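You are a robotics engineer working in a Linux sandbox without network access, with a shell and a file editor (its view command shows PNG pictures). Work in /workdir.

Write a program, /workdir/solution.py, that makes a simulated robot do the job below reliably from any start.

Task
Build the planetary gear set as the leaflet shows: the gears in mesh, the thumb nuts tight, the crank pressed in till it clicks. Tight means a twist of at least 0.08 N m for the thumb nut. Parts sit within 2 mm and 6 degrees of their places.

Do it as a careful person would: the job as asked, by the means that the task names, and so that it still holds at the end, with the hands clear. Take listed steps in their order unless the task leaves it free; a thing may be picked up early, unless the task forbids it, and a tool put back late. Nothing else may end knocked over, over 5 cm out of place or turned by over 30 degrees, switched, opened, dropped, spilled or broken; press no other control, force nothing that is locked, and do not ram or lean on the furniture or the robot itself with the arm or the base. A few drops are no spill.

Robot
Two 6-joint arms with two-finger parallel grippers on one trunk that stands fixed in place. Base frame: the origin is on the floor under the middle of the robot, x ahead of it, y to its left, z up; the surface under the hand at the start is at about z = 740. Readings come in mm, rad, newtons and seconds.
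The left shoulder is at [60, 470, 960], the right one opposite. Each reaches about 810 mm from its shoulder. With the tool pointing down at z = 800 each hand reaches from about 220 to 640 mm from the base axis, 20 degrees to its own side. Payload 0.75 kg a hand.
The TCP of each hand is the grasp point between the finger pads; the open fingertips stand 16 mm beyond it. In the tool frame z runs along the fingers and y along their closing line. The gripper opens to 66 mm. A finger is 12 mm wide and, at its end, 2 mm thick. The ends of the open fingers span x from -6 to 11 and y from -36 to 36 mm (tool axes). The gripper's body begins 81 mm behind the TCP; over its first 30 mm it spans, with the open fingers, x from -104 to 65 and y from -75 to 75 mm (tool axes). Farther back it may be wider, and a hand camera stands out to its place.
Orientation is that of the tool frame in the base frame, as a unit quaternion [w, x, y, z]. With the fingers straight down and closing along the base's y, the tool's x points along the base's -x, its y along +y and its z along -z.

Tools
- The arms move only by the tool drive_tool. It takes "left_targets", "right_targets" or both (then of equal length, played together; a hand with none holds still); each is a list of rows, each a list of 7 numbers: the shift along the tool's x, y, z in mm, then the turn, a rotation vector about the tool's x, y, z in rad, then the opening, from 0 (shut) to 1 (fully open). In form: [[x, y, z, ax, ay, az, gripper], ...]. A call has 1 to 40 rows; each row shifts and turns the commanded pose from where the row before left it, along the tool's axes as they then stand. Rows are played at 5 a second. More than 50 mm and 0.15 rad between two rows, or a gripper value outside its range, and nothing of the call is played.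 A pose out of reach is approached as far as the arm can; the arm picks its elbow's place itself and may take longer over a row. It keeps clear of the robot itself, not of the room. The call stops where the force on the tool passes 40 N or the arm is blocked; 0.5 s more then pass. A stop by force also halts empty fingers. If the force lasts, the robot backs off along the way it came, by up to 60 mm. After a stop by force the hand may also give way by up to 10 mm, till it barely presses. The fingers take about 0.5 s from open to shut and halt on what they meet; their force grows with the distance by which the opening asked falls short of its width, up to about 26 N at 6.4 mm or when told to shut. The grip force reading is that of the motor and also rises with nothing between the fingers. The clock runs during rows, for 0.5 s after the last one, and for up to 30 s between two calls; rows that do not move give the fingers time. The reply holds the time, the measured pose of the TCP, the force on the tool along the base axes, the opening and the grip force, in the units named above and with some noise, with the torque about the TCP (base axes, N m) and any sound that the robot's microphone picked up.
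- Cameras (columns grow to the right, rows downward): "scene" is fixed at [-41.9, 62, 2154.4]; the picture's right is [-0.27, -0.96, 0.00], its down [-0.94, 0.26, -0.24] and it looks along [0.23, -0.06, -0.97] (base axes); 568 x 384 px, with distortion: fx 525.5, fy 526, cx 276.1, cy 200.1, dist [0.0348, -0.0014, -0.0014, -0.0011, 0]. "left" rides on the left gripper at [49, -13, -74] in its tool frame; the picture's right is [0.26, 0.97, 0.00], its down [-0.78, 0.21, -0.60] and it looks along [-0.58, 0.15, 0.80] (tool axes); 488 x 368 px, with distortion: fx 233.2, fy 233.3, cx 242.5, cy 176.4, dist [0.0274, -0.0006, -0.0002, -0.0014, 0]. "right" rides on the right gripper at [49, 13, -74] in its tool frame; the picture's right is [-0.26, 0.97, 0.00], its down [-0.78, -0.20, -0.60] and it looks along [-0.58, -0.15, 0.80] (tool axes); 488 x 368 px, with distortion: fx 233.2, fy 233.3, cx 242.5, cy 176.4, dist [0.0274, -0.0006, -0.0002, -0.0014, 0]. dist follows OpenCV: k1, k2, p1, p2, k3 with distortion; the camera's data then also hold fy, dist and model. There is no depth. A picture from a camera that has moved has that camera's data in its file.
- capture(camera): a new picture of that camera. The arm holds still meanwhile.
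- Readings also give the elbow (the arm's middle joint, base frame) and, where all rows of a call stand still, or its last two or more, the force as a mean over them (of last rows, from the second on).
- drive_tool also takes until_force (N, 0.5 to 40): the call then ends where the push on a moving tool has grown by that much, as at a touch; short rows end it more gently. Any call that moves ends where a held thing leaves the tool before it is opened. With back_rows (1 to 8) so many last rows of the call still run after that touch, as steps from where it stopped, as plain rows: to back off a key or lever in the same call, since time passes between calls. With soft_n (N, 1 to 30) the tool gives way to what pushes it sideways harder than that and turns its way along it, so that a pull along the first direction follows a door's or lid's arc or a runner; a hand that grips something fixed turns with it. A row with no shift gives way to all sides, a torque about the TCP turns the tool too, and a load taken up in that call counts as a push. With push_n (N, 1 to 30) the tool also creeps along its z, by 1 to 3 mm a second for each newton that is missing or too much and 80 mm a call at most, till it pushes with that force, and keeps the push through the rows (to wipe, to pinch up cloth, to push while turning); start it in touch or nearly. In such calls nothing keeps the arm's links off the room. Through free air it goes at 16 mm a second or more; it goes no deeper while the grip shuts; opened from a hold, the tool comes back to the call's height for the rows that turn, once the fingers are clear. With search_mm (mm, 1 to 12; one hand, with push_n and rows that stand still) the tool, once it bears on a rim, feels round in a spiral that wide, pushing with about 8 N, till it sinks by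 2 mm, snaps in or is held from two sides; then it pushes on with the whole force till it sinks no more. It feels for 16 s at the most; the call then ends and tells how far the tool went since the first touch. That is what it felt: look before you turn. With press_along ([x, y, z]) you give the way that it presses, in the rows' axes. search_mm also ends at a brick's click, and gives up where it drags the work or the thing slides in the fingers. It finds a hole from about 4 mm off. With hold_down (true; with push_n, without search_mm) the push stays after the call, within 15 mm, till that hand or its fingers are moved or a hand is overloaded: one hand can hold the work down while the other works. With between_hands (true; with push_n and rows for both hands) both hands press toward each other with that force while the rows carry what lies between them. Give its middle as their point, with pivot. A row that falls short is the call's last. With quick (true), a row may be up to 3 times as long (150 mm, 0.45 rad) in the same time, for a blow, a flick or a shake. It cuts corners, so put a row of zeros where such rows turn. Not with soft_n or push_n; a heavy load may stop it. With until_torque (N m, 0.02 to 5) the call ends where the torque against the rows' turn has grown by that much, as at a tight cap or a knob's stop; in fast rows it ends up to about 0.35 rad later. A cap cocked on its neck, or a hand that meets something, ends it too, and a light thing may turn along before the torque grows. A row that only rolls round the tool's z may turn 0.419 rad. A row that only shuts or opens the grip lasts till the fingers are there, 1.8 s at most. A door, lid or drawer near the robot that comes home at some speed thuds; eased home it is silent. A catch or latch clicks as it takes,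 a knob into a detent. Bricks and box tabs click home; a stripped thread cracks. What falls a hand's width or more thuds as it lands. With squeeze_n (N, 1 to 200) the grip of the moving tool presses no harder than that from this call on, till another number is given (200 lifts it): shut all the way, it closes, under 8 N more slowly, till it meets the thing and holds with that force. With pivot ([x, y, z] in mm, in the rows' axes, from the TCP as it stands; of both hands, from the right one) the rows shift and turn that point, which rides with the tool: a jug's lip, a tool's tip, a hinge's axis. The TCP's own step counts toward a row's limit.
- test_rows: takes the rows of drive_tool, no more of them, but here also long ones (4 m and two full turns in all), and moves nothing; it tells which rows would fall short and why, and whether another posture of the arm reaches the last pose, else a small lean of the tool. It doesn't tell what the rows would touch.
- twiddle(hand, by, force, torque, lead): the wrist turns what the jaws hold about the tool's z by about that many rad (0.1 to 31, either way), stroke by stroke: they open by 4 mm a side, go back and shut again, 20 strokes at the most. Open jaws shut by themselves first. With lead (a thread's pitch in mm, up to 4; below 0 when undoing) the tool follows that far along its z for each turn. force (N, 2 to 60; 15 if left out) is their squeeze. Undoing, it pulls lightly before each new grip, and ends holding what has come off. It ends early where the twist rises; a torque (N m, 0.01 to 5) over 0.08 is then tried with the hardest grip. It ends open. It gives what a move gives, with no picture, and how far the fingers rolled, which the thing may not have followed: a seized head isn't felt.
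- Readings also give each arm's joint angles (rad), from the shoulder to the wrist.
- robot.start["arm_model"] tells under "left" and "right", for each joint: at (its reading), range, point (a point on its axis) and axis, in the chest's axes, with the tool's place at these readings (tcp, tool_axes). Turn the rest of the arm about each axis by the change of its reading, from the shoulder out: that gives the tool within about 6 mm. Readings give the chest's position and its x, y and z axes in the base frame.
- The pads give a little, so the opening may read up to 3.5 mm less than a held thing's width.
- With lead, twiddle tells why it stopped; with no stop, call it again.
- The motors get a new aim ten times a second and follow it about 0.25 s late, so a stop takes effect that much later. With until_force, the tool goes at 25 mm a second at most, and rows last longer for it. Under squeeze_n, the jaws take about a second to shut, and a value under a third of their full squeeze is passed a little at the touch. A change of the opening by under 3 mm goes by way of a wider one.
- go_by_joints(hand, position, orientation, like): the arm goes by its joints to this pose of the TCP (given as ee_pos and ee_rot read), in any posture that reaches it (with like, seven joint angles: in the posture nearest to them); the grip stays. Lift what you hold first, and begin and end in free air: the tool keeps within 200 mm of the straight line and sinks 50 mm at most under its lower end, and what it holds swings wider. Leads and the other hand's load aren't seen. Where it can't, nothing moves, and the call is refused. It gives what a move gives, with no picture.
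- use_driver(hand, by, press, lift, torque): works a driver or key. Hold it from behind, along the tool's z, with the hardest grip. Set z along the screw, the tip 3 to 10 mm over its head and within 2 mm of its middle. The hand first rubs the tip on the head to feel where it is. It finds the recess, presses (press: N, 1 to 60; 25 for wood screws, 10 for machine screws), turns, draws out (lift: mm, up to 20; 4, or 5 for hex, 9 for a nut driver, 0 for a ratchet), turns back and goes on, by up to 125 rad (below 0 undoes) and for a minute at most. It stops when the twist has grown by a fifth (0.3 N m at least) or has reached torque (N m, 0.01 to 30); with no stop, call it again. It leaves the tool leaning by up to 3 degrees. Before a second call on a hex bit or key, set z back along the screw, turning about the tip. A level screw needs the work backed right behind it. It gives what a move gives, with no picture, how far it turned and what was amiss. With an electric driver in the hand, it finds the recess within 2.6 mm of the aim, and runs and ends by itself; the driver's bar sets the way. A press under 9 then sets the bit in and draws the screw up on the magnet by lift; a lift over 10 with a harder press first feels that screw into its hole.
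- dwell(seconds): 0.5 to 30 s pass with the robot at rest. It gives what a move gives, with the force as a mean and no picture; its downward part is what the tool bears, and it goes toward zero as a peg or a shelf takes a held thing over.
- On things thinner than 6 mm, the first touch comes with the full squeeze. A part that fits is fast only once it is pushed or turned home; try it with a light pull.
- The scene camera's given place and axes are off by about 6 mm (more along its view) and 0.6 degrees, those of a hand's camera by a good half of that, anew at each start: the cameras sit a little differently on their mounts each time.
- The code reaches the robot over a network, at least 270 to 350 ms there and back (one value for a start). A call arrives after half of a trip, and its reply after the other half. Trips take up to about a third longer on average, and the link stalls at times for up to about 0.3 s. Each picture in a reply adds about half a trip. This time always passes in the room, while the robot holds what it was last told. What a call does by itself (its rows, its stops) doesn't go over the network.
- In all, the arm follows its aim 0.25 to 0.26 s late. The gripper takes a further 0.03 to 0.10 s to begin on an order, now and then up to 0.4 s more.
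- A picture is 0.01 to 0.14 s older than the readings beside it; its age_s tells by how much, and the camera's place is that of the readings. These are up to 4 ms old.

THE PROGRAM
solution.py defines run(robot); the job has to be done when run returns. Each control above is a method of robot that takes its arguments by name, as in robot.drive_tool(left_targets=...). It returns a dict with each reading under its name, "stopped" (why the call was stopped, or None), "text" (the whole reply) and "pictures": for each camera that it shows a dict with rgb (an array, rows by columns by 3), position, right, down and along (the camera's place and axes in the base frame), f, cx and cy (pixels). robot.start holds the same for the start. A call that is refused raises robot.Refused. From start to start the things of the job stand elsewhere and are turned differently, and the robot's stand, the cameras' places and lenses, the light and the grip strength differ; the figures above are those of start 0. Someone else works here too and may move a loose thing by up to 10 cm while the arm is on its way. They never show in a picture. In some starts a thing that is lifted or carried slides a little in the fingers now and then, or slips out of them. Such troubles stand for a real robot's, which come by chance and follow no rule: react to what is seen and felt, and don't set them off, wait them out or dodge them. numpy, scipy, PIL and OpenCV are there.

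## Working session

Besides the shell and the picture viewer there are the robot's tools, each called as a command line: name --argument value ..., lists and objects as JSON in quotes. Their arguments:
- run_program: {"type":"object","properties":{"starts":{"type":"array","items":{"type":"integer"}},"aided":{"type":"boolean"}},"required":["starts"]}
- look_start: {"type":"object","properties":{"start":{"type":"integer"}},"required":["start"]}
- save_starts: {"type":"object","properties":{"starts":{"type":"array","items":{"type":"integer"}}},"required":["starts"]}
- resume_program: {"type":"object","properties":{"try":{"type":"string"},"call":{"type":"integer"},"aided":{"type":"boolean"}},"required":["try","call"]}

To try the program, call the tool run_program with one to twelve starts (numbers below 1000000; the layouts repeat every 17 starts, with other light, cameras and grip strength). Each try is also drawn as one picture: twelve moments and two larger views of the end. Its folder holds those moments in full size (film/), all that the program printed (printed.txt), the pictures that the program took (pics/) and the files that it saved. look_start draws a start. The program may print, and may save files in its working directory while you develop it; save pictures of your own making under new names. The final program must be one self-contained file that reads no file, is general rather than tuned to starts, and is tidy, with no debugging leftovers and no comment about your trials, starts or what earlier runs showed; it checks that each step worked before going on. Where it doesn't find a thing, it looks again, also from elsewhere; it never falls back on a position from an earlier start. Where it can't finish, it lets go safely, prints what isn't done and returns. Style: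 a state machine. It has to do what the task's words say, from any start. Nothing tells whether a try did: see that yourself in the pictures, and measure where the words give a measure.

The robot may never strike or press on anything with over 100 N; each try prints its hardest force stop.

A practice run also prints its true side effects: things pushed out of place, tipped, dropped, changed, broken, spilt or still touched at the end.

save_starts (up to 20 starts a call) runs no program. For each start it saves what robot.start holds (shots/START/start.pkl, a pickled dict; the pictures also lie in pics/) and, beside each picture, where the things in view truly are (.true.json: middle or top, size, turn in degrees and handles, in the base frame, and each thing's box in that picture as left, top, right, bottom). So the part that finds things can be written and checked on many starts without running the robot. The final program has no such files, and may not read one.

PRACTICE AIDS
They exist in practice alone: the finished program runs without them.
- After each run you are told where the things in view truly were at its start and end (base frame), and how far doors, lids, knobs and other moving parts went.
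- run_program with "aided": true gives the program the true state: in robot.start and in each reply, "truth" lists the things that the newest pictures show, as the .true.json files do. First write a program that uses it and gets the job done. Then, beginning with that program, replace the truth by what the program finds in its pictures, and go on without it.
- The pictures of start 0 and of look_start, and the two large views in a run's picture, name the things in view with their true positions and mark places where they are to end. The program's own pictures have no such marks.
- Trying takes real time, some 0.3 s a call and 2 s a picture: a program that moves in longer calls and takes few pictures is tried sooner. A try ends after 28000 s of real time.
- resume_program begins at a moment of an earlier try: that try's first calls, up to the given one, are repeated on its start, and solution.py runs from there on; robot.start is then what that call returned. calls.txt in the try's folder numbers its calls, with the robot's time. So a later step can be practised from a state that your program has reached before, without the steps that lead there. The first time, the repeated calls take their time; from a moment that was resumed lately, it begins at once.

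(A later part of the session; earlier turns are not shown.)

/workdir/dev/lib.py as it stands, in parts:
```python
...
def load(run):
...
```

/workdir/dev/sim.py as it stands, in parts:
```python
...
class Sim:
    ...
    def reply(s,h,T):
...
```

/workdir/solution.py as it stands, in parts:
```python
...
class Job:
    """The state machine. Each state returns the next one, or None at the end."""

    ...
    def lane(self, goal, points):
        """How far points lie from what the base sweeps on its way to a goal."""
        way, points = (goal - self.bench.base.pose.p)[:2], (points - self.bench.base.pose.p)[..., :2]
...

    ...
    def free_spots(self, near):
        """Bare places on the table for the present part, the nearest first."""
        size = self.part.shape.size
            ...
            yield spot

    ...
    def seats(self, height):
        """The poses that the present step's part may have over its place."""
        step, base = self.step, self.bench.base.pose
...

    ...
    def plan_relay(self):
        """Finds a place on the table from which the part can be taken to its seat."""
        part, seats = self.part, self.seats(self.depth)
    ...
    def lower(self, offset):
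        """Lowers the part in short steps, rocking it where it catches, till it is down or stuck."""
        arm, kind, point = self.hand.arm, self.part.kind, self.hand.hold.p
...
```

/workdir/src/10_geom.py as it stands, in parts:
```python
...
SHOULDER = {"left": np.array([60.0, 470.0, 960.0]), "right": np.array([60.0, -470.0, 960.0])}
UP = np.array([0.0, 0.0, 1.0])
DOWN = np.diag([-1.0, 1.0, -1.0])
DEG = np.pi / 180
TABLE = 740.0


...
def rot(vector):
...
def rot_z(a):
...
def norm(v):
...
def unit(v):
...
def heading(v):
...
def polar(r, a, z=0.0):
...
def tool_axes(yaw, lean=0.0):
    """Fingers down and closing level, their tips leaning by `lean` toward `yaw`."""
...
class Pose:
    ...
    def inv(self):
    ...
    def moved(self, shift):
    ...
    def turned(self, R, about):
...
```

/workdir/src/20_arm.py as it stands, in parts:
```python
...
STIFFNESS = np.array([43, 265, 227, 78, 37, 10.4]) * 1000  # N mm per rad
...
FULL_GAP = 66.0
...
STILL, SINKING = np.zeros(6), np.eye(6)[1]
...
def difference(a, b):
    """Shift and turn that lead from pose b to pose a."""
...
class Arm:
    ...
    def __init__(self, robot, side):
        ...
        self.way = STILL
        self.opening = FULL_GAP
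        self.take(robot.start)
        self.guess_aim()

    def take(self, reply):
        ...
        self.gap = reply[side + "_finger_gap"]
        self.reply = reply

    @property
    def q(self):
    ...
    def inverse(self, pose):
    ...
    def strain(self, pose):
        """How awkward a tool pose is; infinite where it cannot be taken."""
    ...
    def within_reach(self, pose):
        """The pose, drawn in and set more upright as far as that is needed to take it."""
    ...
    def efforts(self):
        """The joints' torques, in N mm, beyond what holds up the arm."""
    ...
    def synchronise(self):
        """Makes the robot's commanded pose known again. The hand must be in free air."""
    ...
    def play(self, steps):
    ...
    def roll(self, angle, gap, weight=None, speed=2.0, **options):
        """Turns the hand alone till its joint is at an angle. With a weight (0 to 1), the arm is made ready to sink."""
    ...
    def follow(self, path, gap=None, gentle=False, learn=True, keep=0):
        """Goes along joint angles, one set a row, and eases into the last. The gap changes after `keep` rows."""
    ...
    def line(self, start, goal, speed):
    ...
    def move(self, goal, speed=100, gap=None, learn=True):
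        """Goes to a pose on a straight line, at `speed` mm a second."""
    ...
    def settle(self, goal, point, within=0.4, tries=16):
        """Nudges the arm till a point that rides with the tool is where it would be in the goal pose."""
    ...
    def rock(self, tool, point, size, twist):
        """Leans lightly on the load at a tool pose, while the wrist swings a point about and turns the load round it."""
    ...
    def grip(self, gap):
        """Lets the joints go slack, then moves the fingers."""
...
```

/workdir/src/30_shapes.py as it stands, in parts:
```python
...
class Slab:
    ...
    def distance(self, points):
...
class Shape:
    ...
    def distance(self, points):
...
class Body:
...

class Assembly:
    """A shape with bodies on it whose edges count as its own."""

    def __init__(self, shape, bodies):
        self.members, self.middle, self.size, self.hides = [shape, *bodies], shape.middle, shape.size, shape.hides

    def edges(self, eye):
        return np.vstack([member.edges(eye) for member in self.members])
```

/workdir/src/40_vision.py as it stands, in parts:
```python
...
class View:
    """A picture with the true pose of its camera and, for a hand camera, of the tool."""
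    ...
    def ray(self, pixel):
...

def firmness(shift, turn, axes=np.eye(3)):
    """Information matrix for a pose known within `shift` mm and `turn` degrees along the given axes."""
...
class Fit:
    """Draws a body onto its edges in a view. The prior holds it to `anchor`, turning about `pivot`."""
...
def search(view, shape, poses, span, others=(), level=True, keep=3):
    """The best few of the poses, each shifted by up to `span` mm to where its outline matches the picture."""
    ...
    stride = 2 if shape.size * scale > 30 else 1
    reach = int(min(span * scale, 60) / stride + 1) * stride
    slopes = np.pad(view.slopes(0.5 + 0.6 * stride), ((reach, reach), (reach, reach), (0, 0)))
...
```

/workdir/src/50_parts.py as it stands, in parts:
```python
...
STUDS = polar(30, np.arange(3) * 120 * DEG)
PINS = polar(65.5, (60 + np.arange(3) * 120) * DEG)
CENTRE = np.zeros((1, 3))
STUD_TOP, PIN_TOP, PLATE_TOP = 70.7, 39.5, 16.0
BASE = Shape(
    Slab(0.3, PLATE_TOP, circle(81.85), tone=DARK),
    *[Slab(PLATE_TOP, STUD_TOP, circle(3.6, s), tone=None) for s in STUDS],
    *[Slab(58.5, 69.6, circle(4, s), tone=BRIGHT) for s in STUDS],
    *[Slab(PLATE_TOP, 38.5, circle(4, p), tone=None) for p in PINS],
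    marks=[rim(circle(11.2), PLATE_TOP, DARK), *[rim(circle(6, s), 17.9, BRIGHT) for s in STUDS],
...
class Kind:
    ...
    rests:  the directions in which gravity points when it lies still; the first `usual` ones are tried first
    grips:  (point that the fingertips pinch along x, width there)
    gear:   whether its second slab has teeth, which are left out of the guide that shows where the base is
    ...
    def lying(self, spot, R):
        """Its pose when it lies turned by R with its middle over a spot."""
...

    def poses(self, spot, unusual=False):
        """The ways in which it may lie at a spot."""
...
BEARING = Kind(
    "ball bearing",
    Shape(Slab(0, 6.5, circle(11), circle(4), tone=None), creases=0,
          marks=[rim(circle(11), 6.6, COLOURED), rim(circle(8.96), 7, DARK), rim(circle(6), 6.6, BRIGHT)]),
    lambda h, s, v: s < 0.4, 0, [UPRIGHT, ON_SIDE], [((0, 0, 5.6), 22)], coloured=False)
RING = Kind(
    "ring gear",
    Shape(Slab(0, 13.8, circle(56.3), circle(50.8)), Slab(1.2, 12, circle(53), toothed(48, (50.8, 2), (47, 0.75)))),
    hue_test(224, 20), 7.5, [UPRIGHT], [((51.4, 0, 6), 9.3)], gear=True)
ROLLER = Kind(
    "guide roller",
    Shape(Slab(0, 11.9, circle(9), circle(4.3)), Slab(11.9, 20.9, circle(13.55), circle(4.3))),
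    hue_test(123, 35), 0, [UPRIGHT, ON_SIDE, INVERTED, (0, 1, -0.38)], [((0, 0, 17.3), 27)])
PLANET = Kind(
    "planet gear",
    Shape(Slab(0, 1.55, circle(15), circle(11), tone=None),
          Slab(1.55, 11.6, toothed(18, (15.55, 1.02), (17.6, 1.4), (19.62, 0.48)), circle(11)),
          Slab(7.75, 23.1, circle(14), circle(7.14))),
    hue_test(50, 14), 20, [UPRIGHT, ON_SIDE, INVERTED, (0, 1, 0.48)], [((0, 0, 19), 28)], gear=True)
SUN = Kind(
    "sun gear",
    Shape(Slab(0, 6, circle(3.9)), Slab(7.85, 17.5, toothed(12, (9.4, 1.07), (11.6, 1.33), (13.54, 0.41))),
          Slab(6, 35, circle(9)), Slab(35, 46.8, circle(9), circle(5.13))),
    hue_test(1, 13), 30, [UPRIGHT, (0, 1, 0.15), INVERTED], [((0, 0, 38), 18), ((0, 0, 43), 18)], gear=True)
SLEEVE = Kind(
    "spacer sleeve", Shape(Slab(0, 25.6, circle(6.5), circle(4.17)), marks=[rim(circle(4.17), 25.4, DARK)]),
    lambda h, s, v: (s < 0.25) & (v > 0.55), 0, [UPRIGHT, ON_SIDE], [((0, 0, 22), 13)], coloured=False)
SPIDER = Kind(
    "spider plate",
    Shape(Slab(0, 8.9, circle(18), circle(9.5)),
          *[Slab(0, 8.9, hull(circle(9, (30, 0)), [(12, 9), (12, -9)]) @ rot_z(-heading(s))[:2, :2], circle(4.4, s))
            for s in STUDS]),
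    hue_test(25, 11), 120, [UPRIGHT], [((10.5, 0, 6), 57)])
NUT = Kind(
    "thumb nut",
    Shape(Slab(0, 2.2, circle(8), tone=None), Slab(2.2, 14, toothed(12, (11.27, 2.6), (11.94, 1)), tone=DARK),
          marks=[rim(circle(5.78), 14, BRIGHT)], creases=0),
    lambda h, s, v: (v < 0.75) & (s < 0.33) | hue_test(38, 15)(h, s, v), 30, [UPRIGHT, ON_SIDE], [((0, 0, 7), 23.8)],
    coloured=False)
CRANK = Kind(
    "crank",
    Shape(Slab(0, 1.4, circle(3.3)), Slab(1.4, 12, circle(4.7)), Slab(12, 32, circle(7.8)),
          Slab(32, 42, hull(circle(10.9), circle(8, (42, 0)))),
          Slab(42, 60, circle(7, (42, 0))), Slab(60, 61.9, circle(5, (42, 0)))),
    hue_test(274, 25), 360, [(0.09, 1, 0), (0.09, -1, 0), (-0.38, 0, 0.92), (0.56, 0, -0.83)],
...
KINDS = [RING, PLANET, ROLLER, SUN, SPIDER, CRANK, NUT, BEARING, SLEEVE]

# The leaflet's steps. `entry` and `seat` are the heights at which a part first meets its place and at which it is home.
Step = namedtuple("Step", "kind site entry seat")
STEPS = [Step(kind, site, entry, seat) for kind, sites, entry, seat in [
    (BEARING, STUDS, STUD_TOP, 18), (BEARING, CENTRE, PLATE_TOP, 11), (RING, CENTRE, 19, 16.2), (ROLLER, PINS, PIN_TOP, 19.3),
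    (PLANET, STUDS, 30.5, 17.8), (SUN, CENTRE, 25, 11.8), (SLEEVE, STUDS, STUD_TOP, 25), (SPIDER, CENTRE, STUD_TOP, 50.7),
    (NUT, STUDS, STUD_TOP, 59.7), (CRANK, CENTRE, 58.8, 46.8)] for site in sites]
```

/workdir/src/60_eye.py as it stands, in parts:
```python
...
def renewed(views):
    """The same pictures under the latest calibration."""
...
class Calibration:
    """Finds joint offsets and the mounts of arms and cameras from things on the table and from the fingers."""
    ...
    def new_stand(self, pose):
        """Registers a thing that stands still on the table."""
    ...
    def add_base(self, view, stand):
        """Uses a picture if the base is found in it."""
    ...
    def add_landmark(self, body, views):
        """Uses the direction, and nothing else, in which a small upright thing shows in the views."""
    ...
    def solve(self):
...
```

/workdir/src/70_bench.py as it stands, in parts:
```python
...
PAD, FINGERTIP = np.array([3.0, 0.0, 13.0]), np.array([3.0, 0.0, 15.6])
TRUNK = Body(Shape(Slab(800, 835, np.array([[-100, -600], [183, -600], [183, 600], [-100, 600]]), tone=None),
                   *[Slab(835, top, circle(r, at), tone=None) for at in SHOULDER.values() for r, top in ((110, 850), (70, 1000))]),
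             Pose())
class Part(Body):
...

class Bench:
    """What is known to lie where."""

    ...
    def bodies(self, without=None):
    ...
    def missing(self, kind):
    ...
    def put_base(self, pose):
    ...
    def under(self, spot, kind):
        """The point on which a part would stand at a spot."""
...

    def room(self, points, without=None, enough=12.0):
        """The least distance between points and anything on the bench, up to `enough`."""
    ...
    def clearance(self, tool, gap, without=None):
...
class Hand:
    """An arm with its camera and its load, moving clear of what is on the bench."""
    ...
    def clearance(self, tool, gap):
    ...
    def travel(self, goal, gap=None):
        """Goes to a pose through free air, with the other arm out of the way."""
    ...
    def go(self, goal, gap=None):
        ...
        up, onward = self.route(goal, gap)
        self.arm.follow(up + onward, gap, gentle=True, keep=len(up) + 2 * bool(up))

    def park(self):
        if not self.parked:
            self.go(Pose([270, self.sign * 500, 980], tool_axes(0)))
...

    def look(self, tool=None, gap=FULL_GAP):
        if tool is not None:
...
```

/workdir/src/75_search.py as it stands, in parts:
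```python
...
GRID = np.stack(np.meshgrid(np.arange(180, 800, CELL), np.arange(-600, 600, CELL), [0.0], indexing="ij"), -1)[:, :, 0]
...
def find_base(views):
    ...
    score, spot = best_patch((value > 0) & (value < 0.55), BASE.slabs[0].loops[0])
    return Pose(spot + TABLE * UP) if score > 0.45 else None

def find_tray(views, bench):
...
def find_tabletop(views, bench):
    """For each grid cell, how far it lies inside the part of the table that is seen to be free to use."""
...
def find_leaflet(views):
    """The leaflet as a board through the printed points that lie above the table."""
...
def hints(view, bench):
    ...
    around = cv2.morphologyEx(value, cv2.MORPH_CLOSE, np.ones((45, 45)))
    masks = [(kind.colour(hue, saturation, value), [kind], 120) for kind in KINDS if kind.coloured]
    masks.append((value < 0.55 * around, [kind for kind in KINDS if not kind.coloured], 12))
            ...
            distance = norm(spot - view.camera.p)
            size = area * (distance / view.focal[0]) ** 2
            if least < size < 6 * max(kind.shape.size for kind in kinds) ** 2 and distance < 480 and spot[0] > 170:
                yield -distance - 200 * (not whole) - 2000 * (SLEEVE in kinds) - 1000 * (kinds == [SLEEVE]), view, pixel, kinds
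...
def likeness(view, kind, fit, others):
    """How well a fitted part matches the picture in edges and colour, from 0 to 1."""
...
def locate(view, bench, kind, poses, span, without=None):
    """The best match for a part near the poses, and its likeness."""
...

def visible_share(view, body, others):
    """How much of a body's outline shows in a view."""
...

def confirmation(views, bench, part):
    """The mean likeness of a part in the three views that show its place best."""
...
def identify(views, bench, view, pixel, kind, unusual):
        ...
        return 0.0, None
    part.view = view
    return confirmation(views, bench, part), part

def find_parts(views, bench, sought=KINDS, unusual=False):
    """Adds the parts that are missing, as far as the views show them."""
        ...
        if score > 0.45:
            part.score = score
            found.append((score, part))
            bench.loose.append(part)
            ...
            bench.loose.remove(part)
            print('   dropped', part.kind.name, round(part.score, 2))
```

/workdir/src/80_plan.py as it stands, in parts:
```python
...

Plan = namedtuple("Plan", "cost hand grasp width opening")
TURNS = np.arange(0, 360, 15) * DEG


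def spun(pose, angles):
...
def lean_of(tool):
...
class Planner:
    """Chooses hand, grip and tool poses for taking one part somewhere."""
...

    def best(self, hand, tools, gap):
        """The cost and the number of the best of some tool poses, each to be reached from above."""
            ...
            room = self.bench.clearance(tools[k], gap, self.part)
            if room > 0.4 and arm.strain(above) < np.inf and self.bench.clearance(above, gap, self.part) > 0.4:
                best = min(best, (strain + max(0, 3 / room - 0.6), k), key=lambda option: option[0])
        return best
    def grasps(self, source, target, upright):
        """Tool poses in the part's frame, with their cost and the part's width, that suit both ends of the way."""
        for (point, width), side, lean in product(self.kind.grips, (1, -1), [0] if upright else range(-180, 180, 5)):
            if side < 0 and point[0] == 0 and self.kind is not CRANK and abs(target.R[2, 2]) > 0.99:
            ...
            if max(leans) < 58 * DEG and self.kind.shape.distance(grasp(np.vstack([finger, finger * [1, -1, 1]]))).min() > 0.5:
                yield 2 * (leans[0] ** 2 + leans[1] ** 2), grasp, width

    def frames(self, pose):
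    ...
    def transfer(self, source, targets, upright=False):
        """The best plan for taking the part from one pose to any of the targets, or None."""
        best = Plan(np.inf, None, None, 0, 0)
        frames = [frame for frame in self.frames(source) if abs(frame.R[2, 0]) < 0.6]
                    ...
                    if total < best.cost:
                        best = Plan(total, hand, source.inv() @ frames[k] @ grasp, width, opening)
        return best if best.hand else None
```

```bash
cd /workdir && cp -r src /tmp/src_bak1 && python - <<'E'
def sub(p,*pairs):
    s=open(p).read()
    for a,b in zip(pairs[::2],pairs[1::2]):
        assert s.count(a)==1,(p,a,s.count(a));s=s.replace(a,b)
    open(p,'w').write(s)
open('dev/ed.py','w').write('''def sub(p,*pairs):
    import glob
    p=glob.glob('/workdir/src/'+p+'*')[0] if p[:2].isdigit() else p
    s=open(p).read()
    for a,b in zip(pairs[::2],pairs[1::2]):
        assert s.count(a)==1,(p,a,s.count(a));s=s.replace(a,b)
    open(p,'w').write(s)
''')
sub('src/20_arm.py','''        self.opening = FULL_GAP
        self.take''','''        self.opening = FULL_GAP
        self.clicked = False
        self.take''','''        self.reply = reply
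''','''        self.clicked |= "snap" in reply.get("text", "")
        self.reply = reply
''')
s=open('src/30_shapes.py').read();s=s[:s.index('\n\nclass Assembly')];open('src/30_shapes.py','w').write(s)
sub('src/40_vision.py','min(span * scale, 60)','min(span * scale, 90)')
sub('src/50_parts.py',
'[((0, 0, 5.6), 22)]','[((0, 0, 4), 22), ((0, 0, 5.6), 22)]',
'[((0, 0, 17.3), 27)]','[((0, 0, 16.3), 27)]',
'[((0, 0, 19), 28)]','[((0, 0, 17.5), 28), ((0, 0, 19), 28)]',
'[((0, 0, 38), 18), ((0, 0, 43), 18)]','[((0, 0, 38), 18), ((0, 0, 42), 18)]',
'[((0, 0, 22), 13)]','[((0, 0, 21.5), 13)]',
'''    grips:  (point that the fingertips pinch along x, width there)''','''    grips:  (point that the fingertips pinch along x, width there), the best first''',
'''# The leaflet's steps. `entry` and `seat` are the heights at which a part first meets its place and at which it is home.
Step = namedtuple("Step", "kind site entry seat")
STEPS = [Step(kind, site, entry, seat) for kind, sites, entry, seat in [
    (BEARING, STUDS, STUD_TOP, 18), (BEARING, CENTRE, PLATE_TOP, 11), (RING, CENTRE, 19, 16.2), (ROLLER, PINS, PIN_TOP, 19.3),
    (PLANET, STUDS, 30.5, 17.8), (SUN, CENTRE, 25, 11.8), (SLEEVE, STUDS, STUD_TOP, 25), (SPIDER, CENTRE, STUD_TOP, 50.7),
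    (NUT, STUDS, STUD_TOP, 59.7), (CRANK, CENTRE, 58.8, 46.8)] for site in sites]
''','''# The leaflet's steps, with the heights at which a part first meets its place, is let go and is home.
Step = namedtuple("Step", "kind site entry depth seat")
STEPS = [Step(kind, site, *heights) for kind, sites, *heights in [
    (BEARING, STUDS, STUD_TOP, 18, 18),
    (BEARING, CENTRE, PLATE_TOP, 15.4, 11),
    (RING, CENTRE, 19, 16.2, 16.2),
    (ROLLER, PINS, PIN_TOP, 19.3, 19.3),
    (PLANET, STUDS, 30.5, 17.8, 17.8),
    (SUN, CENTRE, 25, 11.8, 11.8),
    (SLEEVE, STUDS, STUD_TOP, 25.5, 25),
    (SPIDER, CENTRE, STUD_TOP, 50.7, 50.7),
    (NUT, STUDS, STUD_TOP, 59.7, 59.7),
    (CRANK, CENTRE, 58.8, 49.3, 47.8)] for site in sites]
''')
sub('src/70_bench.py','''class Bench:
''','''class Assembly:
    """The base and the parts on it as one shape."""

    middle, size = BASE.middle, BASE.size

    def __init__(self, bench):
        self.parts = [Part(part.kind, bench.base.pose.inv() @ part.pose) for part in bench.fitted]
        unsteady = [CRANK] if any(part.kind is PLANET for part in self.parts) else [RING]
        self.guides = [Body(part.kind.guide, part.pose) for part in self.parts if part.kind not in unsteady]

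    def hides(self, points, eye):
        return np.any([member.hides(points, eye) for member in [BASE, *self.parts]], 0)

    def edges(self, eye):
        return np.vstack([member.edges(eye) for member in [BASE, *self.guides]])


class Bench:
''','''        self.arm.follow(up + onward, gap, gentle=True, keep=len(up) + 2 * bool(up))
''','''        self.arm.follow(up + onward, gap, gentle=True, keep=len(up) + 2 * bool(up))
        if not self.arm.aim_known:
            self.arm.synchronise()
''','''    def look(self, tool=None''','''    def vantages(self, body):
        """Clear tool poses that show a body from the side, the best first."""
        def worth(tool):
            view = View(self.arm.robot.start["pictures"][self.side], tool @ self.eye.mount, tool, FULL_GAP)
            return visible_share(view, body, self.bench.bodies(body)) * norm(unit(view.camera.p - body.middle)[:2])

        tools = [self.viewpoint(body.middle, 175, yaw, lean) for yaw in range(-120, 121, 40) for lean in (8, 22)]
        return sorted((tool for tool in tools if self.clearance(tool, FULL_GAP) > 10), key=worth, reverse=True)

    def look(self, tool=None''')
s=open('src/75_search.py').read()
i=s.index('def visible_share');j=s.index('def confirmation');vs=s[i:j];s=s[:i]+s[j:];open('src/75_search.py','w').write(s)
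sub('src/40_vision.py','def firmness(',vs+'def firmness(')
sub('src/75_search.py','size = area * (distance / view.focal[0]) ** 2','size = area * (distance / view.focal[0]) ** 2 / norm(view.ray(pixel)) ** 3',
'distance < 480','distance < 520','[kind], 120)','[kind], 90)',
'    part.view = view\n','','            part.score = score\n','',"            print('   dropped', part.kind.name, round(part.score, 2))\n",'')
sub('src/80_plan.py','"cost hand grasp width opening"','"cost hand source grasp width opening"',
'for (point, width), side, lean in product(self.kind.grips, (1, -1), [0] if upright else range(-180, 180, 5)):',
'for (rank, (point, width)), side, lean in product(enumerate(self.kind.grips), (1, -1), [0] if upright else range(-180, 180, 5)):',
'yield 2 * (leans[0] ** 2 + leans[1] ** 2), grasp, width','yield 2 * (leans[0] ** 2 + leans[1] ** 2) + 1.2 * rank, grasp, width',
'Plan(np.inf, None, None, 0, 0)','Plan(np.inf, None, None, None, 0, 0)',
'Plan(total, hand, source.inv() @ frames[k] @ grasp, width, opening)','Plan(total, hand, frames[k], grasp, width, opening)')
E
cat > src/90_job.py <<'E'


# ---------------------------------------------------------------- the job

SURVEY = [(245, 290), (245, 155), (245, 20), (335, 65), (425, 65), (470, 200), (440, 335), (290, 335), (335, 425)]
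ROUND_THE_BASE = [(230, 0, 0, 0), (180, 80, 0, 0), (180, 0, 20, 20), (170, 0, 35, 0), (180, 0, 20, -20), (180, -80, 0, 0)]
PATIENCE = 9  # times that a state may be entered for one step
NUT_REST = 67.0  # height at which a nut meets the thread
LEAD = 1.25 / (2 * np.pi)  # mm per rad
STROKE = 2.75  # rad, either way
TIGHT = 270.0  # N mm at the hand's joint, of which friction takes up to 110


class Job:
    """The state machine. Each state returns the next one, or None at the end."""

    def __init__(self, robot):
        self.robot, self.bench = robot, Bench()
        self.hands = [Hand(robot, side, self.bench) for side in SHOULDER]
        self.hands[0].other, self.hands[1].other = self.hands[::-1]
        self.hand = self.hands[0]
        self.calibration = Calibration([hand.eye for hand in self.hands])
        self.todo = list(STEPS)
        self.tries = Counter()
        self.views = []
        self.tabletop = self.base_goal = None
        self.part = self.plan = self.resting_places = self.target = None
        self.felt_home, self.nut_height = False, NUT_REST

    def run(self):
        state = self.survey
        while state:
            state = self.enter(state)

    def enter(self, state):
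        self.tries[state] += 1
        if self.tries[state] > PATIENCE:
            return self.give_up if self.todo else None
        try:
            return state()
        except (Interrupted, self.robot.Refused) as reason:
            print(f"Stopped in {state.__name__}: {str(reason)[:70]}")
            return self.carry if self.hand.load else self.approach if state == self.grasp else state

    @property
    def step(self):
        return self.todo[0]

    def go_on(self):
        return self.choose if self.base_goal is None else self.make_room

    # ---- getting to know the bench

    def look_over(self, round_number):
        """Pictures of the whole table, from other places in each round."""
        yaw, ahead = 0.9 * math.sin(2 * round_number), 50 * (round_number % 3)
        tools = [(hand, hand.arm.within_reach(Pose([x + ahead, hand.sign * y, 905], tool_axes(hand.sign * yaw))))
                 for hand in self.hands for x, y in SURVEY]
        return [hand.look(tool) for hand, tool in tools if hand.clearance(tool, FULL_GAP) > 10]

    def survey(self):
        for hand in self.hands:
            hand.arm.synchronise()
        self.views = self.look_over(self.tries[self.survey] - 1)
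        self.bench.base = find_base(self.views)
        return self.calibrate if self.bench.base else self.survey

    def calibrate(self):
        bench, calibration = self.bench, self.calibration
        stand, seen = calibration.new_stand(bench.base.pose), Counter()
        for hand, viewpoint in product(self.hands[::-1], ROUND_THE_BASE):
            self.views.append(hand.look(hand.viewpoint(bench.base.middle, *viewpoint)))
            seen[hand] += calibration.add_base(self.views[-1], stand)
            bench.put_base(calibration.stand(stand))
        if min(seen.values()) < 3:
            return self.survey
        views = renewed(self.views)
        bench.leaflet = find_leaflet(views)
        find_parts(views, bench, [ROLLER, PLANET, SPIDER, SUN])
        for part in bench.loose:
            calibration.add_landmark(part, [view for view in views if norm(view.camera.p - part.middle) < 400
                                            and visible_share(view, part, bench.bodies(part)) > 0.85])
        calibration.solve()
        bench.put_base(calibration.stand(stand))
        return self.take_stock

    def take_stock(self):
        bench, views = self.bench, renewed(self.views)
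        bench.loose = []
        bench.tray = find_tray(views, bench)
        find_parts(views, bench)
        self.tabletop = find_tabletop(views, bench)
        self.base_goal = bench.base.pose.p
        return self.search_table if any(map(bench.missing, KINDS)) else self.make_room

    def search_table(self):
        bench = self.bench
        views = self.look_over(self.tries[self.search_table])
        if bench.missing(BEARING):
            bench.tray = find_tray(views, bench) or bench.tray
        for unusual in False, True:
            find_parts(views, bench, unusual=unusual)
        return self.go_on()

    def look_around(self):
        """Looks for the present part, which is not where it was thought to be."""
        hand, views = self.hand, []
        for yaw in 0, 60, -60:
            views.append(hand.look(hand.viewpoint(self.bench.under(self.part.middle, None), 300, yaw)))
            for unusual in (False, True)[:len(views)]:
                find_parts(views, self.bench, unusual=unusual)
            if not self.bench.missing(self.part.kind):
                return self.go_on()
        return self.search_table

    # ---- bringing the base within reach of both arms

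    def lane(self, goal, points):
        """How far points lie from what the base sweeps on its way to a goal."""
        way, points = (goal - self.bench.base.pose.p)[:2], (points - self.bench.base.pose.p)[..., :2]
        return norm(points - np.clip(points @ way / (way @ way + 1e-9), 0, 1)[..., None] * way) - BASE.radius

    def in_the_way(self, goal):
        return [part for part in self.bench.loose if self.lane(goal, part.pose(part.shape.skin[::5])).min() < 10]

    def reaches(self, spot):
        return sorted(norm((spot - hand.arm.shoulder.p)[:2]) for hand in self.hands)

    def awkwardness(self, spot):
        near, far = self.reaches(spot)
        return max(0, near - 548) + max(0, far - 615) / 15 + max(0, far - 640) / 5

    def make_room(self):
        bench, here = self.bench, self.bench.base.pose.p
        near, far = self.reaches(here)
        spots = []
        if near > 556 and self.tries[self.slide_base] < 3 or far > 640 and not self.tries[self.slide_base]:
            fixed = np.vstack([body.pose(body.shape.skin) for body in (TRUNK, bench.tray, bench.leaflet) if body])
            margin = min(15, self.lane(here, fixed).min() - 1)
            spots = [spot + TABLE * UP for spot in GRID[::2, ::2][self.tabletop[::2, ::2] > BASE.radius + 10]
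                     if self.awkwardness(spot) < 25 and norm(spot[:2] - here[:2]) < 280 and self.lane(spot, fixed).min() > margin]
        self.base_goal = min(spots, key=lambda s: self.awkwardness(s) + norm(s - here) / 60 + len(self.in_the_way(s)), default=None)
        if self.base_goal is None:
            self.tries.clear()
            return self.choose
        for self.part in self.in_the_way(self.base_goal):
            return self.plan_clearing
        return self.slide_base

    def slide_base(self):
        bench = self.bench
        way = unit(self.base_goal - bench.base.pose.p)
        post = max(bench.base.pose(np.vstack([STUDS + 55 * UP, PINS + 26 * UP])),
                   key=lambda p: unit((p - bench.base.pose.p)[:2]) @ way[:2])
        end = post + self.base_goal - bench.base.pose.p
        tools = [Pose(post, tool_axes(yaw, lean * DEG)) @ Pose(-PAD) for yaw in TURNS for lean in range(0, 50, 10)]
        options = [(hand.arm.strain(tool) + hand.arm.strain(tool.moved(end - post)) + lean_of(tool), hand, tool)
                   for hand in self.hands for tool in tools]
        for cost, hand, tool in sorted(options, key=lambda option: option[0]):
            if cost < np.inf and bench.clearance(tool, 24) > 3:
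                self.drag(hand, tool, end - post)
                break
        stand = self.calibration.new_stand(bench.base.pose)
        for hand, viewpoint in product([hand, hand.other], [(200, 0, 10, 0), (170, 0, 25, 0)]):
            self.calibration.add_base(hand.look(hand.viewpoint(bench.base.middle, *viewpoint)), stand)
            bench.put_base(self.calibration.stand(stand))
        return self.make_room

    def drag(self, hand, tool, shift):
        """Takes the base by one of its posts and slides it over the table."""
        arm, way = hand.arm, unit(shift)
        hand.travel(tool.moved(30 * UP), 24)
        arm.move(tool, 50)
        try:
            arm.grip(0)
            bend = arm.bend(3.5 * way)
            for _ in range(40):
                left = (tool(PAD) + shift - arm.pose(PAD)) @ way
                if left < 3 or arm.gap < 3:
                    break
                wanted = arm.inverse(tool.moved(shift - max(0, left - 14) * way))
                arm.play([(q + bend, np.sign(wanted - arm.q), 0) for q in np.linspace(arm.q, wanted, 3)[1:]])
                bend += 0.5 * (wanted - arm.q)
        finally:
            self.bench.put_base(self.bench.base.pose.moved((arm.pose(PAD) - tool(PAD)) * [1, 1, 0]))
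            arm.grip(24)

    # ---- planning what to take where

    def seats(self, height):
        """The poses that the present step's part may have over its place."""
        step, base = self.step, self.bench.base.pose
        yaws = np.arange(0, 360, 5) * DEG if step.kind is RING else TURNS
        if step.kind is SPIDER:
            yaws = TURNS[::8]
        elif step.kind in (PLANET, SUN):
            ring = next(heading(base.R.T @ part.pose.R[:, 0]) for part in self.bench.fitted if part.kind is RING)
            site = heading(step.site)
            meshing = site + (48 * (ring - site) + np.pi) / 18 if step.kind is PLANET else -4 * ring
            yaws = meshing + np.arange(0, 6.28, step.kind.period)
        return spun(base @ Pose(step.site + height * UP), yaws)

    def free_spots(self, near):
        """Bare places on the table for the present part, the nearest first."""
        size = self.part.shape.size
        spots = GRID[self.tabletop > size + 15] + TABLE * UP
        if self.base_goal is not None:
            spots = spots[self.lane(self.base_goal, spots) > size + 25]
        things = np.vstack([body.pose(body.shape.skin) for body in self.bench.bodies(self.part)])
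        room = cKDTree(things[:, :2]).query(spots[:, :2])[0] - size
        for body in self.bench.bodies(self.part):
            room[body.distance(spots + 2 * UP) < 0] = 0
        cost = norm((spots - near)[:, :2]) + 3 * np.maximum(45 - room, 0) + 1e6 * (room < 15)
        while cost.min(initial=1e6) < 1e6:
            spot = spots[cost.argmin()]
            cost[norm(spots - spot) < 45] = 1e6
            yield spot

    def planner(self, part):
        return Planner(self.hands, self.bench, part)

    def adopt(self, plan, resting_places=None):
        self.plan, self.hand, self.part.pose, self.resting_places = plan, plan.hand, plan.source, resting_places
        return self.approach

    def choose(self):
        if not self.todo:
            return self.finish
        bench, kind, seats = self.bench, self.step.kind, self.seats(self.step.depth)
        parts = [part for part in bench.loose if part.kind is kind]
        parts = [part for part in parts if norm((part.middle - bench.base.middle)[:2]) < BASE.radius] or parts
        if not parts:
            return self.search_table if self.tries[self.search_table] < 3 else self.give_up
        for self.part in filter(None, map(bench.lying_on, parts)):
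            return self.plan_clearing
        plans = [(self.planner(part).transfer(part.pose, seats, kind is NUT), part) for part in parts]
        plan, self.part = min(plans, key=lambda option: option[0].cost if option[0] else np.inf)
        return self.adopt(plan) if plan else self.plan_relay

    def plan_clearing(self):
        """Finds another place on the table for a part that is in the way."""
        part = self.part
        for spot in self.free_spots(part.middle):
            places = part.kind.places(spot, part.kind.rest_like(part.pose))
            plan = self.planner(part).transfer(part.pose, places)
            if plan:
                return self.adopt(plan, places)
        return self.give_up

    def plan_relay(self):
        """Finds a place on the table from which the part can be taken to its seat."""
        part, seats = self.part, self.seats(self.step.depth)
        planner = self.planner(part)
        hand = min(self.hands, key=lambda h: norm(h.arm.shoulder.p - seats[0].p))
        for spot, rest in product(list(self.free_spots(np.array([320, 90 * hand.sign, 0])))[:8], part.kind.rests[:2]):
            places = part.kind.places(spot, rest)
            if not planner.transfer(part.pose, places):
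                continue
            if rest[2, 2] > 0.99 and part.kind.period < 1:
                places *= bool(planner.transfer(places[0], seats, part.kind is NUT))
            else:
                onward = [(planner.transfer(place, seats, part.kind is NUT), place) for place in places]
                places = [place for _, place in sorted(((plan.cost, place) for plan, place in onward if plan), key=lambda o: o[0])[:5]]
            plan = places and planner.transfer(part.pose, places)
            if plan:
                return self.adopt(plan, places)
        return self.give_up

    def set_aside(self):
        """Finds a place on the table for the part in the hand."""
        hand, kind = self.hand, self.part.kind
        spots = list(self.free_spots(hand.arm.pose.p))
        for rest, spot in product([*kind.rests[:2], hand.arm.pose.R @ hand.hold.R], spots):
            self.resting_places = kind.places(spot, rest)
            if self.best_target(self.resting_places):
                return self.carry
        return self.give_up

    def best_target(self, targets):
        """The one of some poses to which the part, as it is held, is best taken; None if there is none."""
        hand = self.hand
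        _, k = self.planner(self.part).best(hand, [target @ hand.hold.inv() for target in targets], self.plan.width, -1.2)
        return None if k is None else targets[k]

    # ---- fetching a part

    def approach(self):
        part, plan, hand = self.part, self.plan, self.hand
        turns = np.arange(-2, 2) * part.kind.period / 4 if 0 < part.kind.period < 1 else [0]
        for _ in range(3):
            view = hand.look(hand.arm.within_reach((part.pose @ plan.grasp).moved(40 * UP)), plan.opening)
            score, seen = locate(view, self.bench, part.kind, spun(part.pose, turns), 10, part)
            if score < 0.5:
                self.bench.loose.remove(part)
                return self.look_around
            shift, part.pose = norm(seen.middle - part.middle), seen.pose
            if shift < 5:
                break
        return self.grasp

    def holds(self):
        return abs(self.hand.arm.gap + 1.3 - self.plan.width) < 2

    def grasp(self):
        part, hand, arm = self.part, self.hand, self.hand.arm
        tool = part.pose @ self.plan.grasp
        arm.follow(arm.line(arm.pose, tool.moved(25 * UP), 60) + arm.line(tool.moved(25 * UP), tool, 60), gentle=True)
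        arm.settle(tool, PAD, 0.55)
        if norm(arm.pose(PAD) - tool(PAD)) > 3.5:
            return self.approach
        hand.hold = arm.pose.inv() @ part.pose
        hand.hold.p[1] -= hand.hold(self.plan.grasp(PAD))[1]
        arm.grip(0)
        if not self.holds():
            arm.grip(self.plan.opening)
            return self.approach
        hand.load, arm.clicked = part, False
        self.bench.loose.remove(part)
        return self.carry

    def carry(self):
        hand, part = self.hand, self.part
        if hand.arm.gap < 3:
            hand.load, part.pose = None, hand.arm.pose @ hand.hold
            return self.look_around
        self.target = self.best_target(self.resting_places or self.seats(self.step.depth))
        if not self.target:
            return self.set_aside
        rise = next((rise for rise in range(100, 10, -3) if self.bench.room(self.target.moved(rise * UP)(part.shape.skin)) < 8), 12)
        hand.travel(hand.arm.within_reach(self.target.moved((rise + 5) * UP) @ hand.hold.inv()))
        return self.carry if hand.arm.gap < 3 else self.set_down if self.resting_places else self.sight

    def see_load(self, view):
        """Finds how the part sits in the fingers."""
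        hand, kind = self.hand, self.part.kind
        expected, pinch = view.tool @ hand.hold, hand.hold.inv()(PAD)
        prior = firmness((1, 0.25, 3), (2, 5, 4), np.c_[unit(np.cross(view.tool.R[:, 1], UP)), view.tool.R[:, 1], UP])
        fits = [Fit(view, Body(kind.shape, expected.moved(slip * UP)), prior, (), (4, 3, 2, 1.5), expected, pinch)
                for slip in (0, -2, -4, 2)]
        if max(fit.quality for fit in fits) < 0.5:
            tipped = [expected.turned(rot(a * DEG * view.tool.R[:, 1]), view.tool(PAD)).moved(slip * UP)
                      for a in (-30, -20, -10, 10, 20, 30) for slip in (0, -3)]
            fits += [Fit(view, Body(kind.shape, pose), prior, (), (6, 4, 3, 2, 1.5), pivot=pinch) for pose in tipped]
        best = max(fits, key=lambda fit: fit.quality - 0.005 * norm(fit.pose.p - expected.p))
        if best.quality > 0.45:
            hand.hold = view.tool.inv() @ best.pose

    def see_base(self, view, load=()):
        """Finds the base and the ring gear's turn on it; tells whether that worked."""
        bench, shape = self.bench, Assembly(self.bench)

        def match(pose):
            return Fit(view, Body(shape, pose), firmness((3, 3, 0.5), (0.15, 0.15, 3)), [*bench.loose, *load], (6, 4, 3, 2, 1.5),
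                       anchor=Pose([*pose.p[:2], TABLE], rot_z(heading(pose.R[:, 0]))))

        best = match(bench.base.pose)
        if best.quality < 0.55:
            guesses = search(view, shape, spun(bench.base.pose, np.arange(-24, 25, 4) * DEG), 110, load)
            best = max([best, *map(match, guesses)], key=lambda fit: fit.support)
        if best.quality < 0.42:
            return False
        bench.put_base(best.pose)
        for ring in bench.fitted:
            if ring.kind is RING and self.step.kind in (RING, ROLLER, PLANET, SUN):
                fits = [Fit(view, Body(ring.shape, pose), firmness((1, 1, 0.5), (0.2, 0.2, 3)), [*bench.bodies(ring), *load], (3, 2, 1.5))
                        for pose in spun(ring.pose, np.arange(-2, 2) * RING.period / 4)]
                ring.pose = max(fits, key=lambda fit: fit.support).pose
        return True

    def look_for_base(self):
        hand = self.hand
        for yaw in 0, 70, -70:
            view = hand.look(hand.viewpoint(self.bench.base.middle, 290, yaw), 0 if hand.load else FULL_GAP)
            if self.see_base(view, [Body(hand.load.shape, view.tool @ hand.hold)] if hand.load else ()):
                return self.carry if hand.load else self.inspect
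        return self.give_up

    def set_down(self):
        hand, arm = self.hand, self.hand.arm
        self.see_load(hand.look())
        if not self.best_target([self.target]):
            return self.carry
        tool = self.target @ hand.hold.inv()
        arm.move(tool.moved(3 * UP), 50)
        arm.move(arm.pose.moved((tool.p[2] - 1 - arm.pose.p[2]) * UP), 15, learn=False)
        self.part.pose = self.target.moved((arm.pose.p - tool.p) * [1, 1, 0])
        arm.grip(self.plan.width + 5)
        hand.load = None
        self.bench.loose.append(self.part)
        return self.go_on()

    # ---- putting a part in

    def tool_at(self, height):
        return self.target.moved((self.bench.base.pose(self.step.site)[2] + height - self.target.p[2]) * UP) @ self.hand.hold.inv()

    def height(self):
        return self.bench.base.pose.inv()(self.hand.arm.pose(self.hand.hold.p))[2]

    def sight(self):
        """Looks at the held part and its place in one picture."""
        hand = self.hand
        view = hand.look()
        self.see_load(view)
        held = view.tool @ hand.hold
        if not self.see_base(view, [Body(self.part.shape, held)]) and not self.tries[self.look_for_base]:
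            return self.look_for_base
        self.target = min(self.seats(self.step.depth), key=lambda seat: norm(difference(seat, held)[3:]))
        if self.step.kind is NUT:
            self.target = self.target @ Pose(R=rot_z(STROKE + hand.arm.inverse(self.target @ hand.hold.inv())[5]))
        elif self.step.kind not in (PLANET, SUN, SPIDER):
            self.target = self.target @ Pose(R=rot_z(heading(self.target.R.T @ held.R[:, 0])))
        if not self.best_target([self.target]):
            return self.carry if self.tries[self.sight] % 3 else self.set_aside
        return self.insert

    def lower(self, offset):
        """Lowers the part in short steps, rocking it where it catches, till it is down or stuck."""
        arm, step, point = self.hand.arm, self.step, self.hand.hold.p
        twist = 0.25 * step.kind.period if step.kind in (PLANET, SUN) else 1.2 * DEG
        catches, smooth = 0, step.kind in (BEARING, SLEEVE)
        while self.height() > step.depth + 1.0 and catches < 2:
            before = self.height()
            guided = smooth and before < step.entry - 4
            height = step.depth - 1 if guided else max(before - 5, step.depth - 1.5)
            miss = (self.tool_at(height)(point) + offset - arm.pose(point)) * [1, 1, 0]
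            arm.move(arm.pose.moved((height - before) * UP + miss * (norm(miss) > 0.9)), 35 if guided else 15, learn=False)
            if self.height() > max(height + 2.2, step.depth + 1.5):
                arm.rock(self.tool_at(self.height()).moved(offset), point, 1.1 + 0.8 * catches, twist * (1 + catches))
                smooth = False
            catches = catches + 1 if self.height() > before - 1.5 else 0

    def insert(self):
        step, hand, arm = self.step, self.hand, self.hand.arm
        for offset in np.zeros(3), *polar(1.2, np.array([0, 3, 1, 4, 2, 5]) * 60 * DEG):
            over, mouth = (self.tool_at(z).moved(offset) for z in (max(self.height() - 3, step.entry + 5), step.entry + 2))
            arm.follow(arm.line(arm.pose, over, 40) + arm.line(over, mouth, 60), gentle=True)
            arm.settle(mouth, hand.hold.p)
            if step.kind is NUT:
                return self.start_nut
            self.lower(offset)
            self.felt_home = self.height() < step.depth + 2
            if self.felt_home or self.height() < step.entry - 3:
                return self.release
        return self.carry if self.tries[self.insert] % 2 else self.set_aside

    def hand_over(self):
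        """From here on the part counts as belonging to the assembly."""
        self.hand.load, self.part.pose = None, self.target.moved((self.step.seat - self.step.depth) * UP)
        self.bench.fitted.append(self.part)

    def release(self):
        self.hand.arm.grip(self.plan.width + 4)
        self.hand_over()
        return self.press if self.step.kind is CRANK else self.inspect

    def start_nut(self):
        arm = self.hand.arm
        arm.move(arm.pose.moved((NUT_REST - 2 - self.height()) * UP), 15, learn=False)
        if self.height() > NUT_REST + 2.2:
            arm.rock(self.tool_at(self.height()), self.hand.hold.p, 1.2, 0)
        self.hand_over()
        self.felt_home, self.nut_height = False, NUT_REST
        return self.screw

    def screw(self):
        """Runs the nut down stroke by stroke and tightens it."""
        arm = self.hand.arm
        for _ in range(14):
            if arm.opening > 0 or arm.q[5] > STROKE - 0.3:
                arm.roll(-STROKE, self.plan.width + 8, weight=0)
                if not arm.aim_known:
                    arm.synchronise()
                arm.settle(self.tool_on_nut(), PAD * UP, 1.1)
                arm.grip(0)
            self.felt_home = self.holds() and self.stroke() and self.tighten()
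            if self.felt_home or not self.holds():
                break
        arm.grip(self.plan.width + 8)
        return self.inspect

    def tool_on_nut(self):
        arm = self.hand.arm
        middle = self.bench.base.pose(self.step.site + (max(self.nut_height, self.step.seat) + 7) * UP)
        tool = Pose(middle, DOWN) @ Pose(-PAD * UP)
        return tool @ Pose(R=rot_z(-STROKE - arm.inverse(tool)[5]))

    def stroke(self):
        """Turns the nut as far as the hand goes, slowly when it is nearly down; tells whether the twist rose."""
        arm = self.hand.arm
        start = arm.q[5]
        free = min(STROKE, start + (self.nut_height - self.step.seat - 0.9) / LEAD)
        try:
            if free > start:
                arm.roll(free, 0, weight=0.5, until_torque=0.14)
            if free < STROKE:
                arm.roll(STROKE, 0, speed=0.7, until_torque=0.12)
            return arm.efforts[5] > 0.7 * TIGHT
        except Interrupted:
            return self.holds()
        finally:
            self.nut_height -= LEAD * (arm.q[5] - start)

    def tighten(self):
        """Winds up the hand's joint; tells whether the nut stands the twist."""
        arm = self.hand.arm
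        for _ in range(6):
            arm.roll(arm.q[5] + 1.25 * TIGHT / STIFFNESS[5], 0)
            if arm.efforts[5] > TIGHT:
                return self.holds()
        return False

    def return_to_nut(self):
        tool = self.tool_on_nut()
        self.hand.travel(tool.moved(25 * UP), self.plan.width + 12)
        self.hand.arm.move(tool, 50)
        return self.screw

    def press(self):
        """Presses on the crank's hub with the shut fingers till it clicks."""
        top = self.part.pose(42 * UP)
        self.hand = hand = min(self.hands, key=lambda h: norm(h.arm.shoulder.p - top))
        arm = hand.arm
        tool = Pose(top, tool_axes(heading(top - arm.shoulder.p))) @ Pose(-FINGERTIP)
        hand.travel(tool.moved(40 * UP), 0)
        arm.move(tool.moved(13 * UP))
        arm.settle(tool.moved(13 * UP), FINGERTIP, 0.8)
        arm.move(tool, 20, learn=False)
        for force in range(4, 32, 4):
            arm.play([(arm.q + arm.bend(-force * UP), STILL, 0)])
            self.felt_home = arm.clicked or hand.other.arm.clicked
            if self.felt_home and force > 15:
                break
        arm.grip(0)
        return self.inspect

    # ---- checking

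    def match_on_site(self, view, rise, spread):
        """The likeness of the present part about `rise` above its seat, and its pose there."""
        part, kind = self.part, self.part.kind
        turns = np.arange(-1, 2) * 10 * DEG if kind in (NUT, CRANK) else [0]
        others = self.bench.bodies(part)
        fits = [Fit(view, Body(kind.guide, pose), firmness((0.8, 0.8, spread), (1, 1, 5)), [*others, Body(part.shape, pose)], (4, 3, 2, 1.5))
                for pose in spun(part.pose.moved(rise * UP), turns)]
        best = max(fits, key=lambda fit: fit.quality)
        return likeness(view, kind, best, others), best.pose

    def inspect(self):
        hand = self.hand
        above = hand.arm.pose.moved(max(30, TABLE + 110 - hand.arm.pose.p[2]) * UP)
        view = hand.look(hand.arm.within_reach(above), hand.arm.opening)
        if not self.see_base(view) and not self.tries[self.look_for_base]:
            return self.look_for_base
        return self.tick_off if self.felt_home and self.match_on_site(view, 0, 0.7)[0] > 0.55 else self.examine

    def examine(self):
        """Looks from the side how high the part sits, and sees to it if it is not home."""
        step, part, bench = self.step, self.part, self.bench
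        score, pose = 0, None
        for rank, hand in product((0, 2), (self.hand, self.hand.other)):
            for tool in hand.vantages(part)[rank:rank + 1] if score < 0.55 else ():
                view = hand.look(tool)
                self.see_base(view)
                matches = [self.match_on_site(view, rise, 2) for rise in np.arange(0, step.entry - step.seat + 3, 3)]
                score, pose = max([(score, pose), *matches], key=lambda match: match[0])
        if score < 0.4:
            bench.fitted.remove(part)
            return self.look_around
        rise = pose.p[2] - part.pose.p[2]
        if rise < 2 and (self.felt_home or step.kind not in (NUT, CRANK)):
            return self.tick_off
        if step.kind is NUT:
            self.nut_height = step.seat + rise
            return self.return_to_nut
        if step.kind is CRANK and rise < 8:
            return self.press
        bench.fitted.remove(part)
        bench.loose.append(Part(part.kind, pose))
        return self.choose

    def tick_off(self):
        self.todo.pop(0)
        self.tries.clear()
        return self.choose

    def give_up(self):
        for name, count in Counter(step.kind.name for step in self.todo).items():
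            print(f"Not fitted: {count} x {name}")
        if self.todo:
            self.todo, self.base_goal = [], None
            self.tries.clear()
        return self.set_aside if self.hand.load else self.finish

    def finish(self):
        for hand in sorted(self.hands, key=lambda h: h.parked):
            hand.park()


def run(robot):
    Job(robot).run()
E
python - <<'E'
import sys;sys.path.insert(0,'dev')
from ed import sub
sub('50','''    def poses(self, spot''','''    def places(self, spot, R):
        return [self.lying(spot, rot_z(yaw) @ R) for yaw in TURNS]

    def rest_like(self, pose):
        return max(self.rests, key=lambda R: R[2] @ pose.R[2])

    def poses(self, spot''')
sub('80','TURNS = np.arange(0, 360, 15) * DEG\n','','def best(self, hand, tools, gap):','def best(self, hand, tools, gap, least=0.4):',
'''room > 0.4 and arm.strain(above) < np.inf and self.bench.clearance(above, gap, self.part) > 0.4:
                best = min(best, (strain + max(0, 3 / room - 0.6), k)''','''room > least and arm.strain(above) < np.inf and self.bench.clearance(above, gap, self.part) > least:
                best = min(best, (strain + max(0, 3 / (room - least + 0.4) - 0.6), k)''')
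sub('00','TABLE = 740.0\n','TURNS = np.arange(0, 360, 15) * DEG\nTABLE = 740.0\n')
sub('75','return Pose(spot + TABLE * UP) if score > 0.45 else None','return Body(BASE, Pose(spot + TABLE * UP)) if score > 0.45 else None')
sub('70','''    def room(self''','''    def lying_on(self, part):
        """Another loose part that would be lifted along with this one, or None."""
        lifted = np.vstack([part.pose(part.shape.skin) + z * UP for z in (6, 12, 18)])
        return next((other for other in self.loose if other is not part and other.distance(lifted).min() < 0), None)

    def room(self''')
E
```

```text
Traceback (most recent call last):
  File "<stdin>", line 14, in <module>
  File "/workdir/dev/ed.py", line 6, in sub
    assert s.count(a)==1,(p,a,s.count(a));s=s.replace(a,b)
           ^^^^^^^^^^^^^
AssertionError: ('/workdir/src/00_head.py', 'TABLE = 740.0\n', 0)
```

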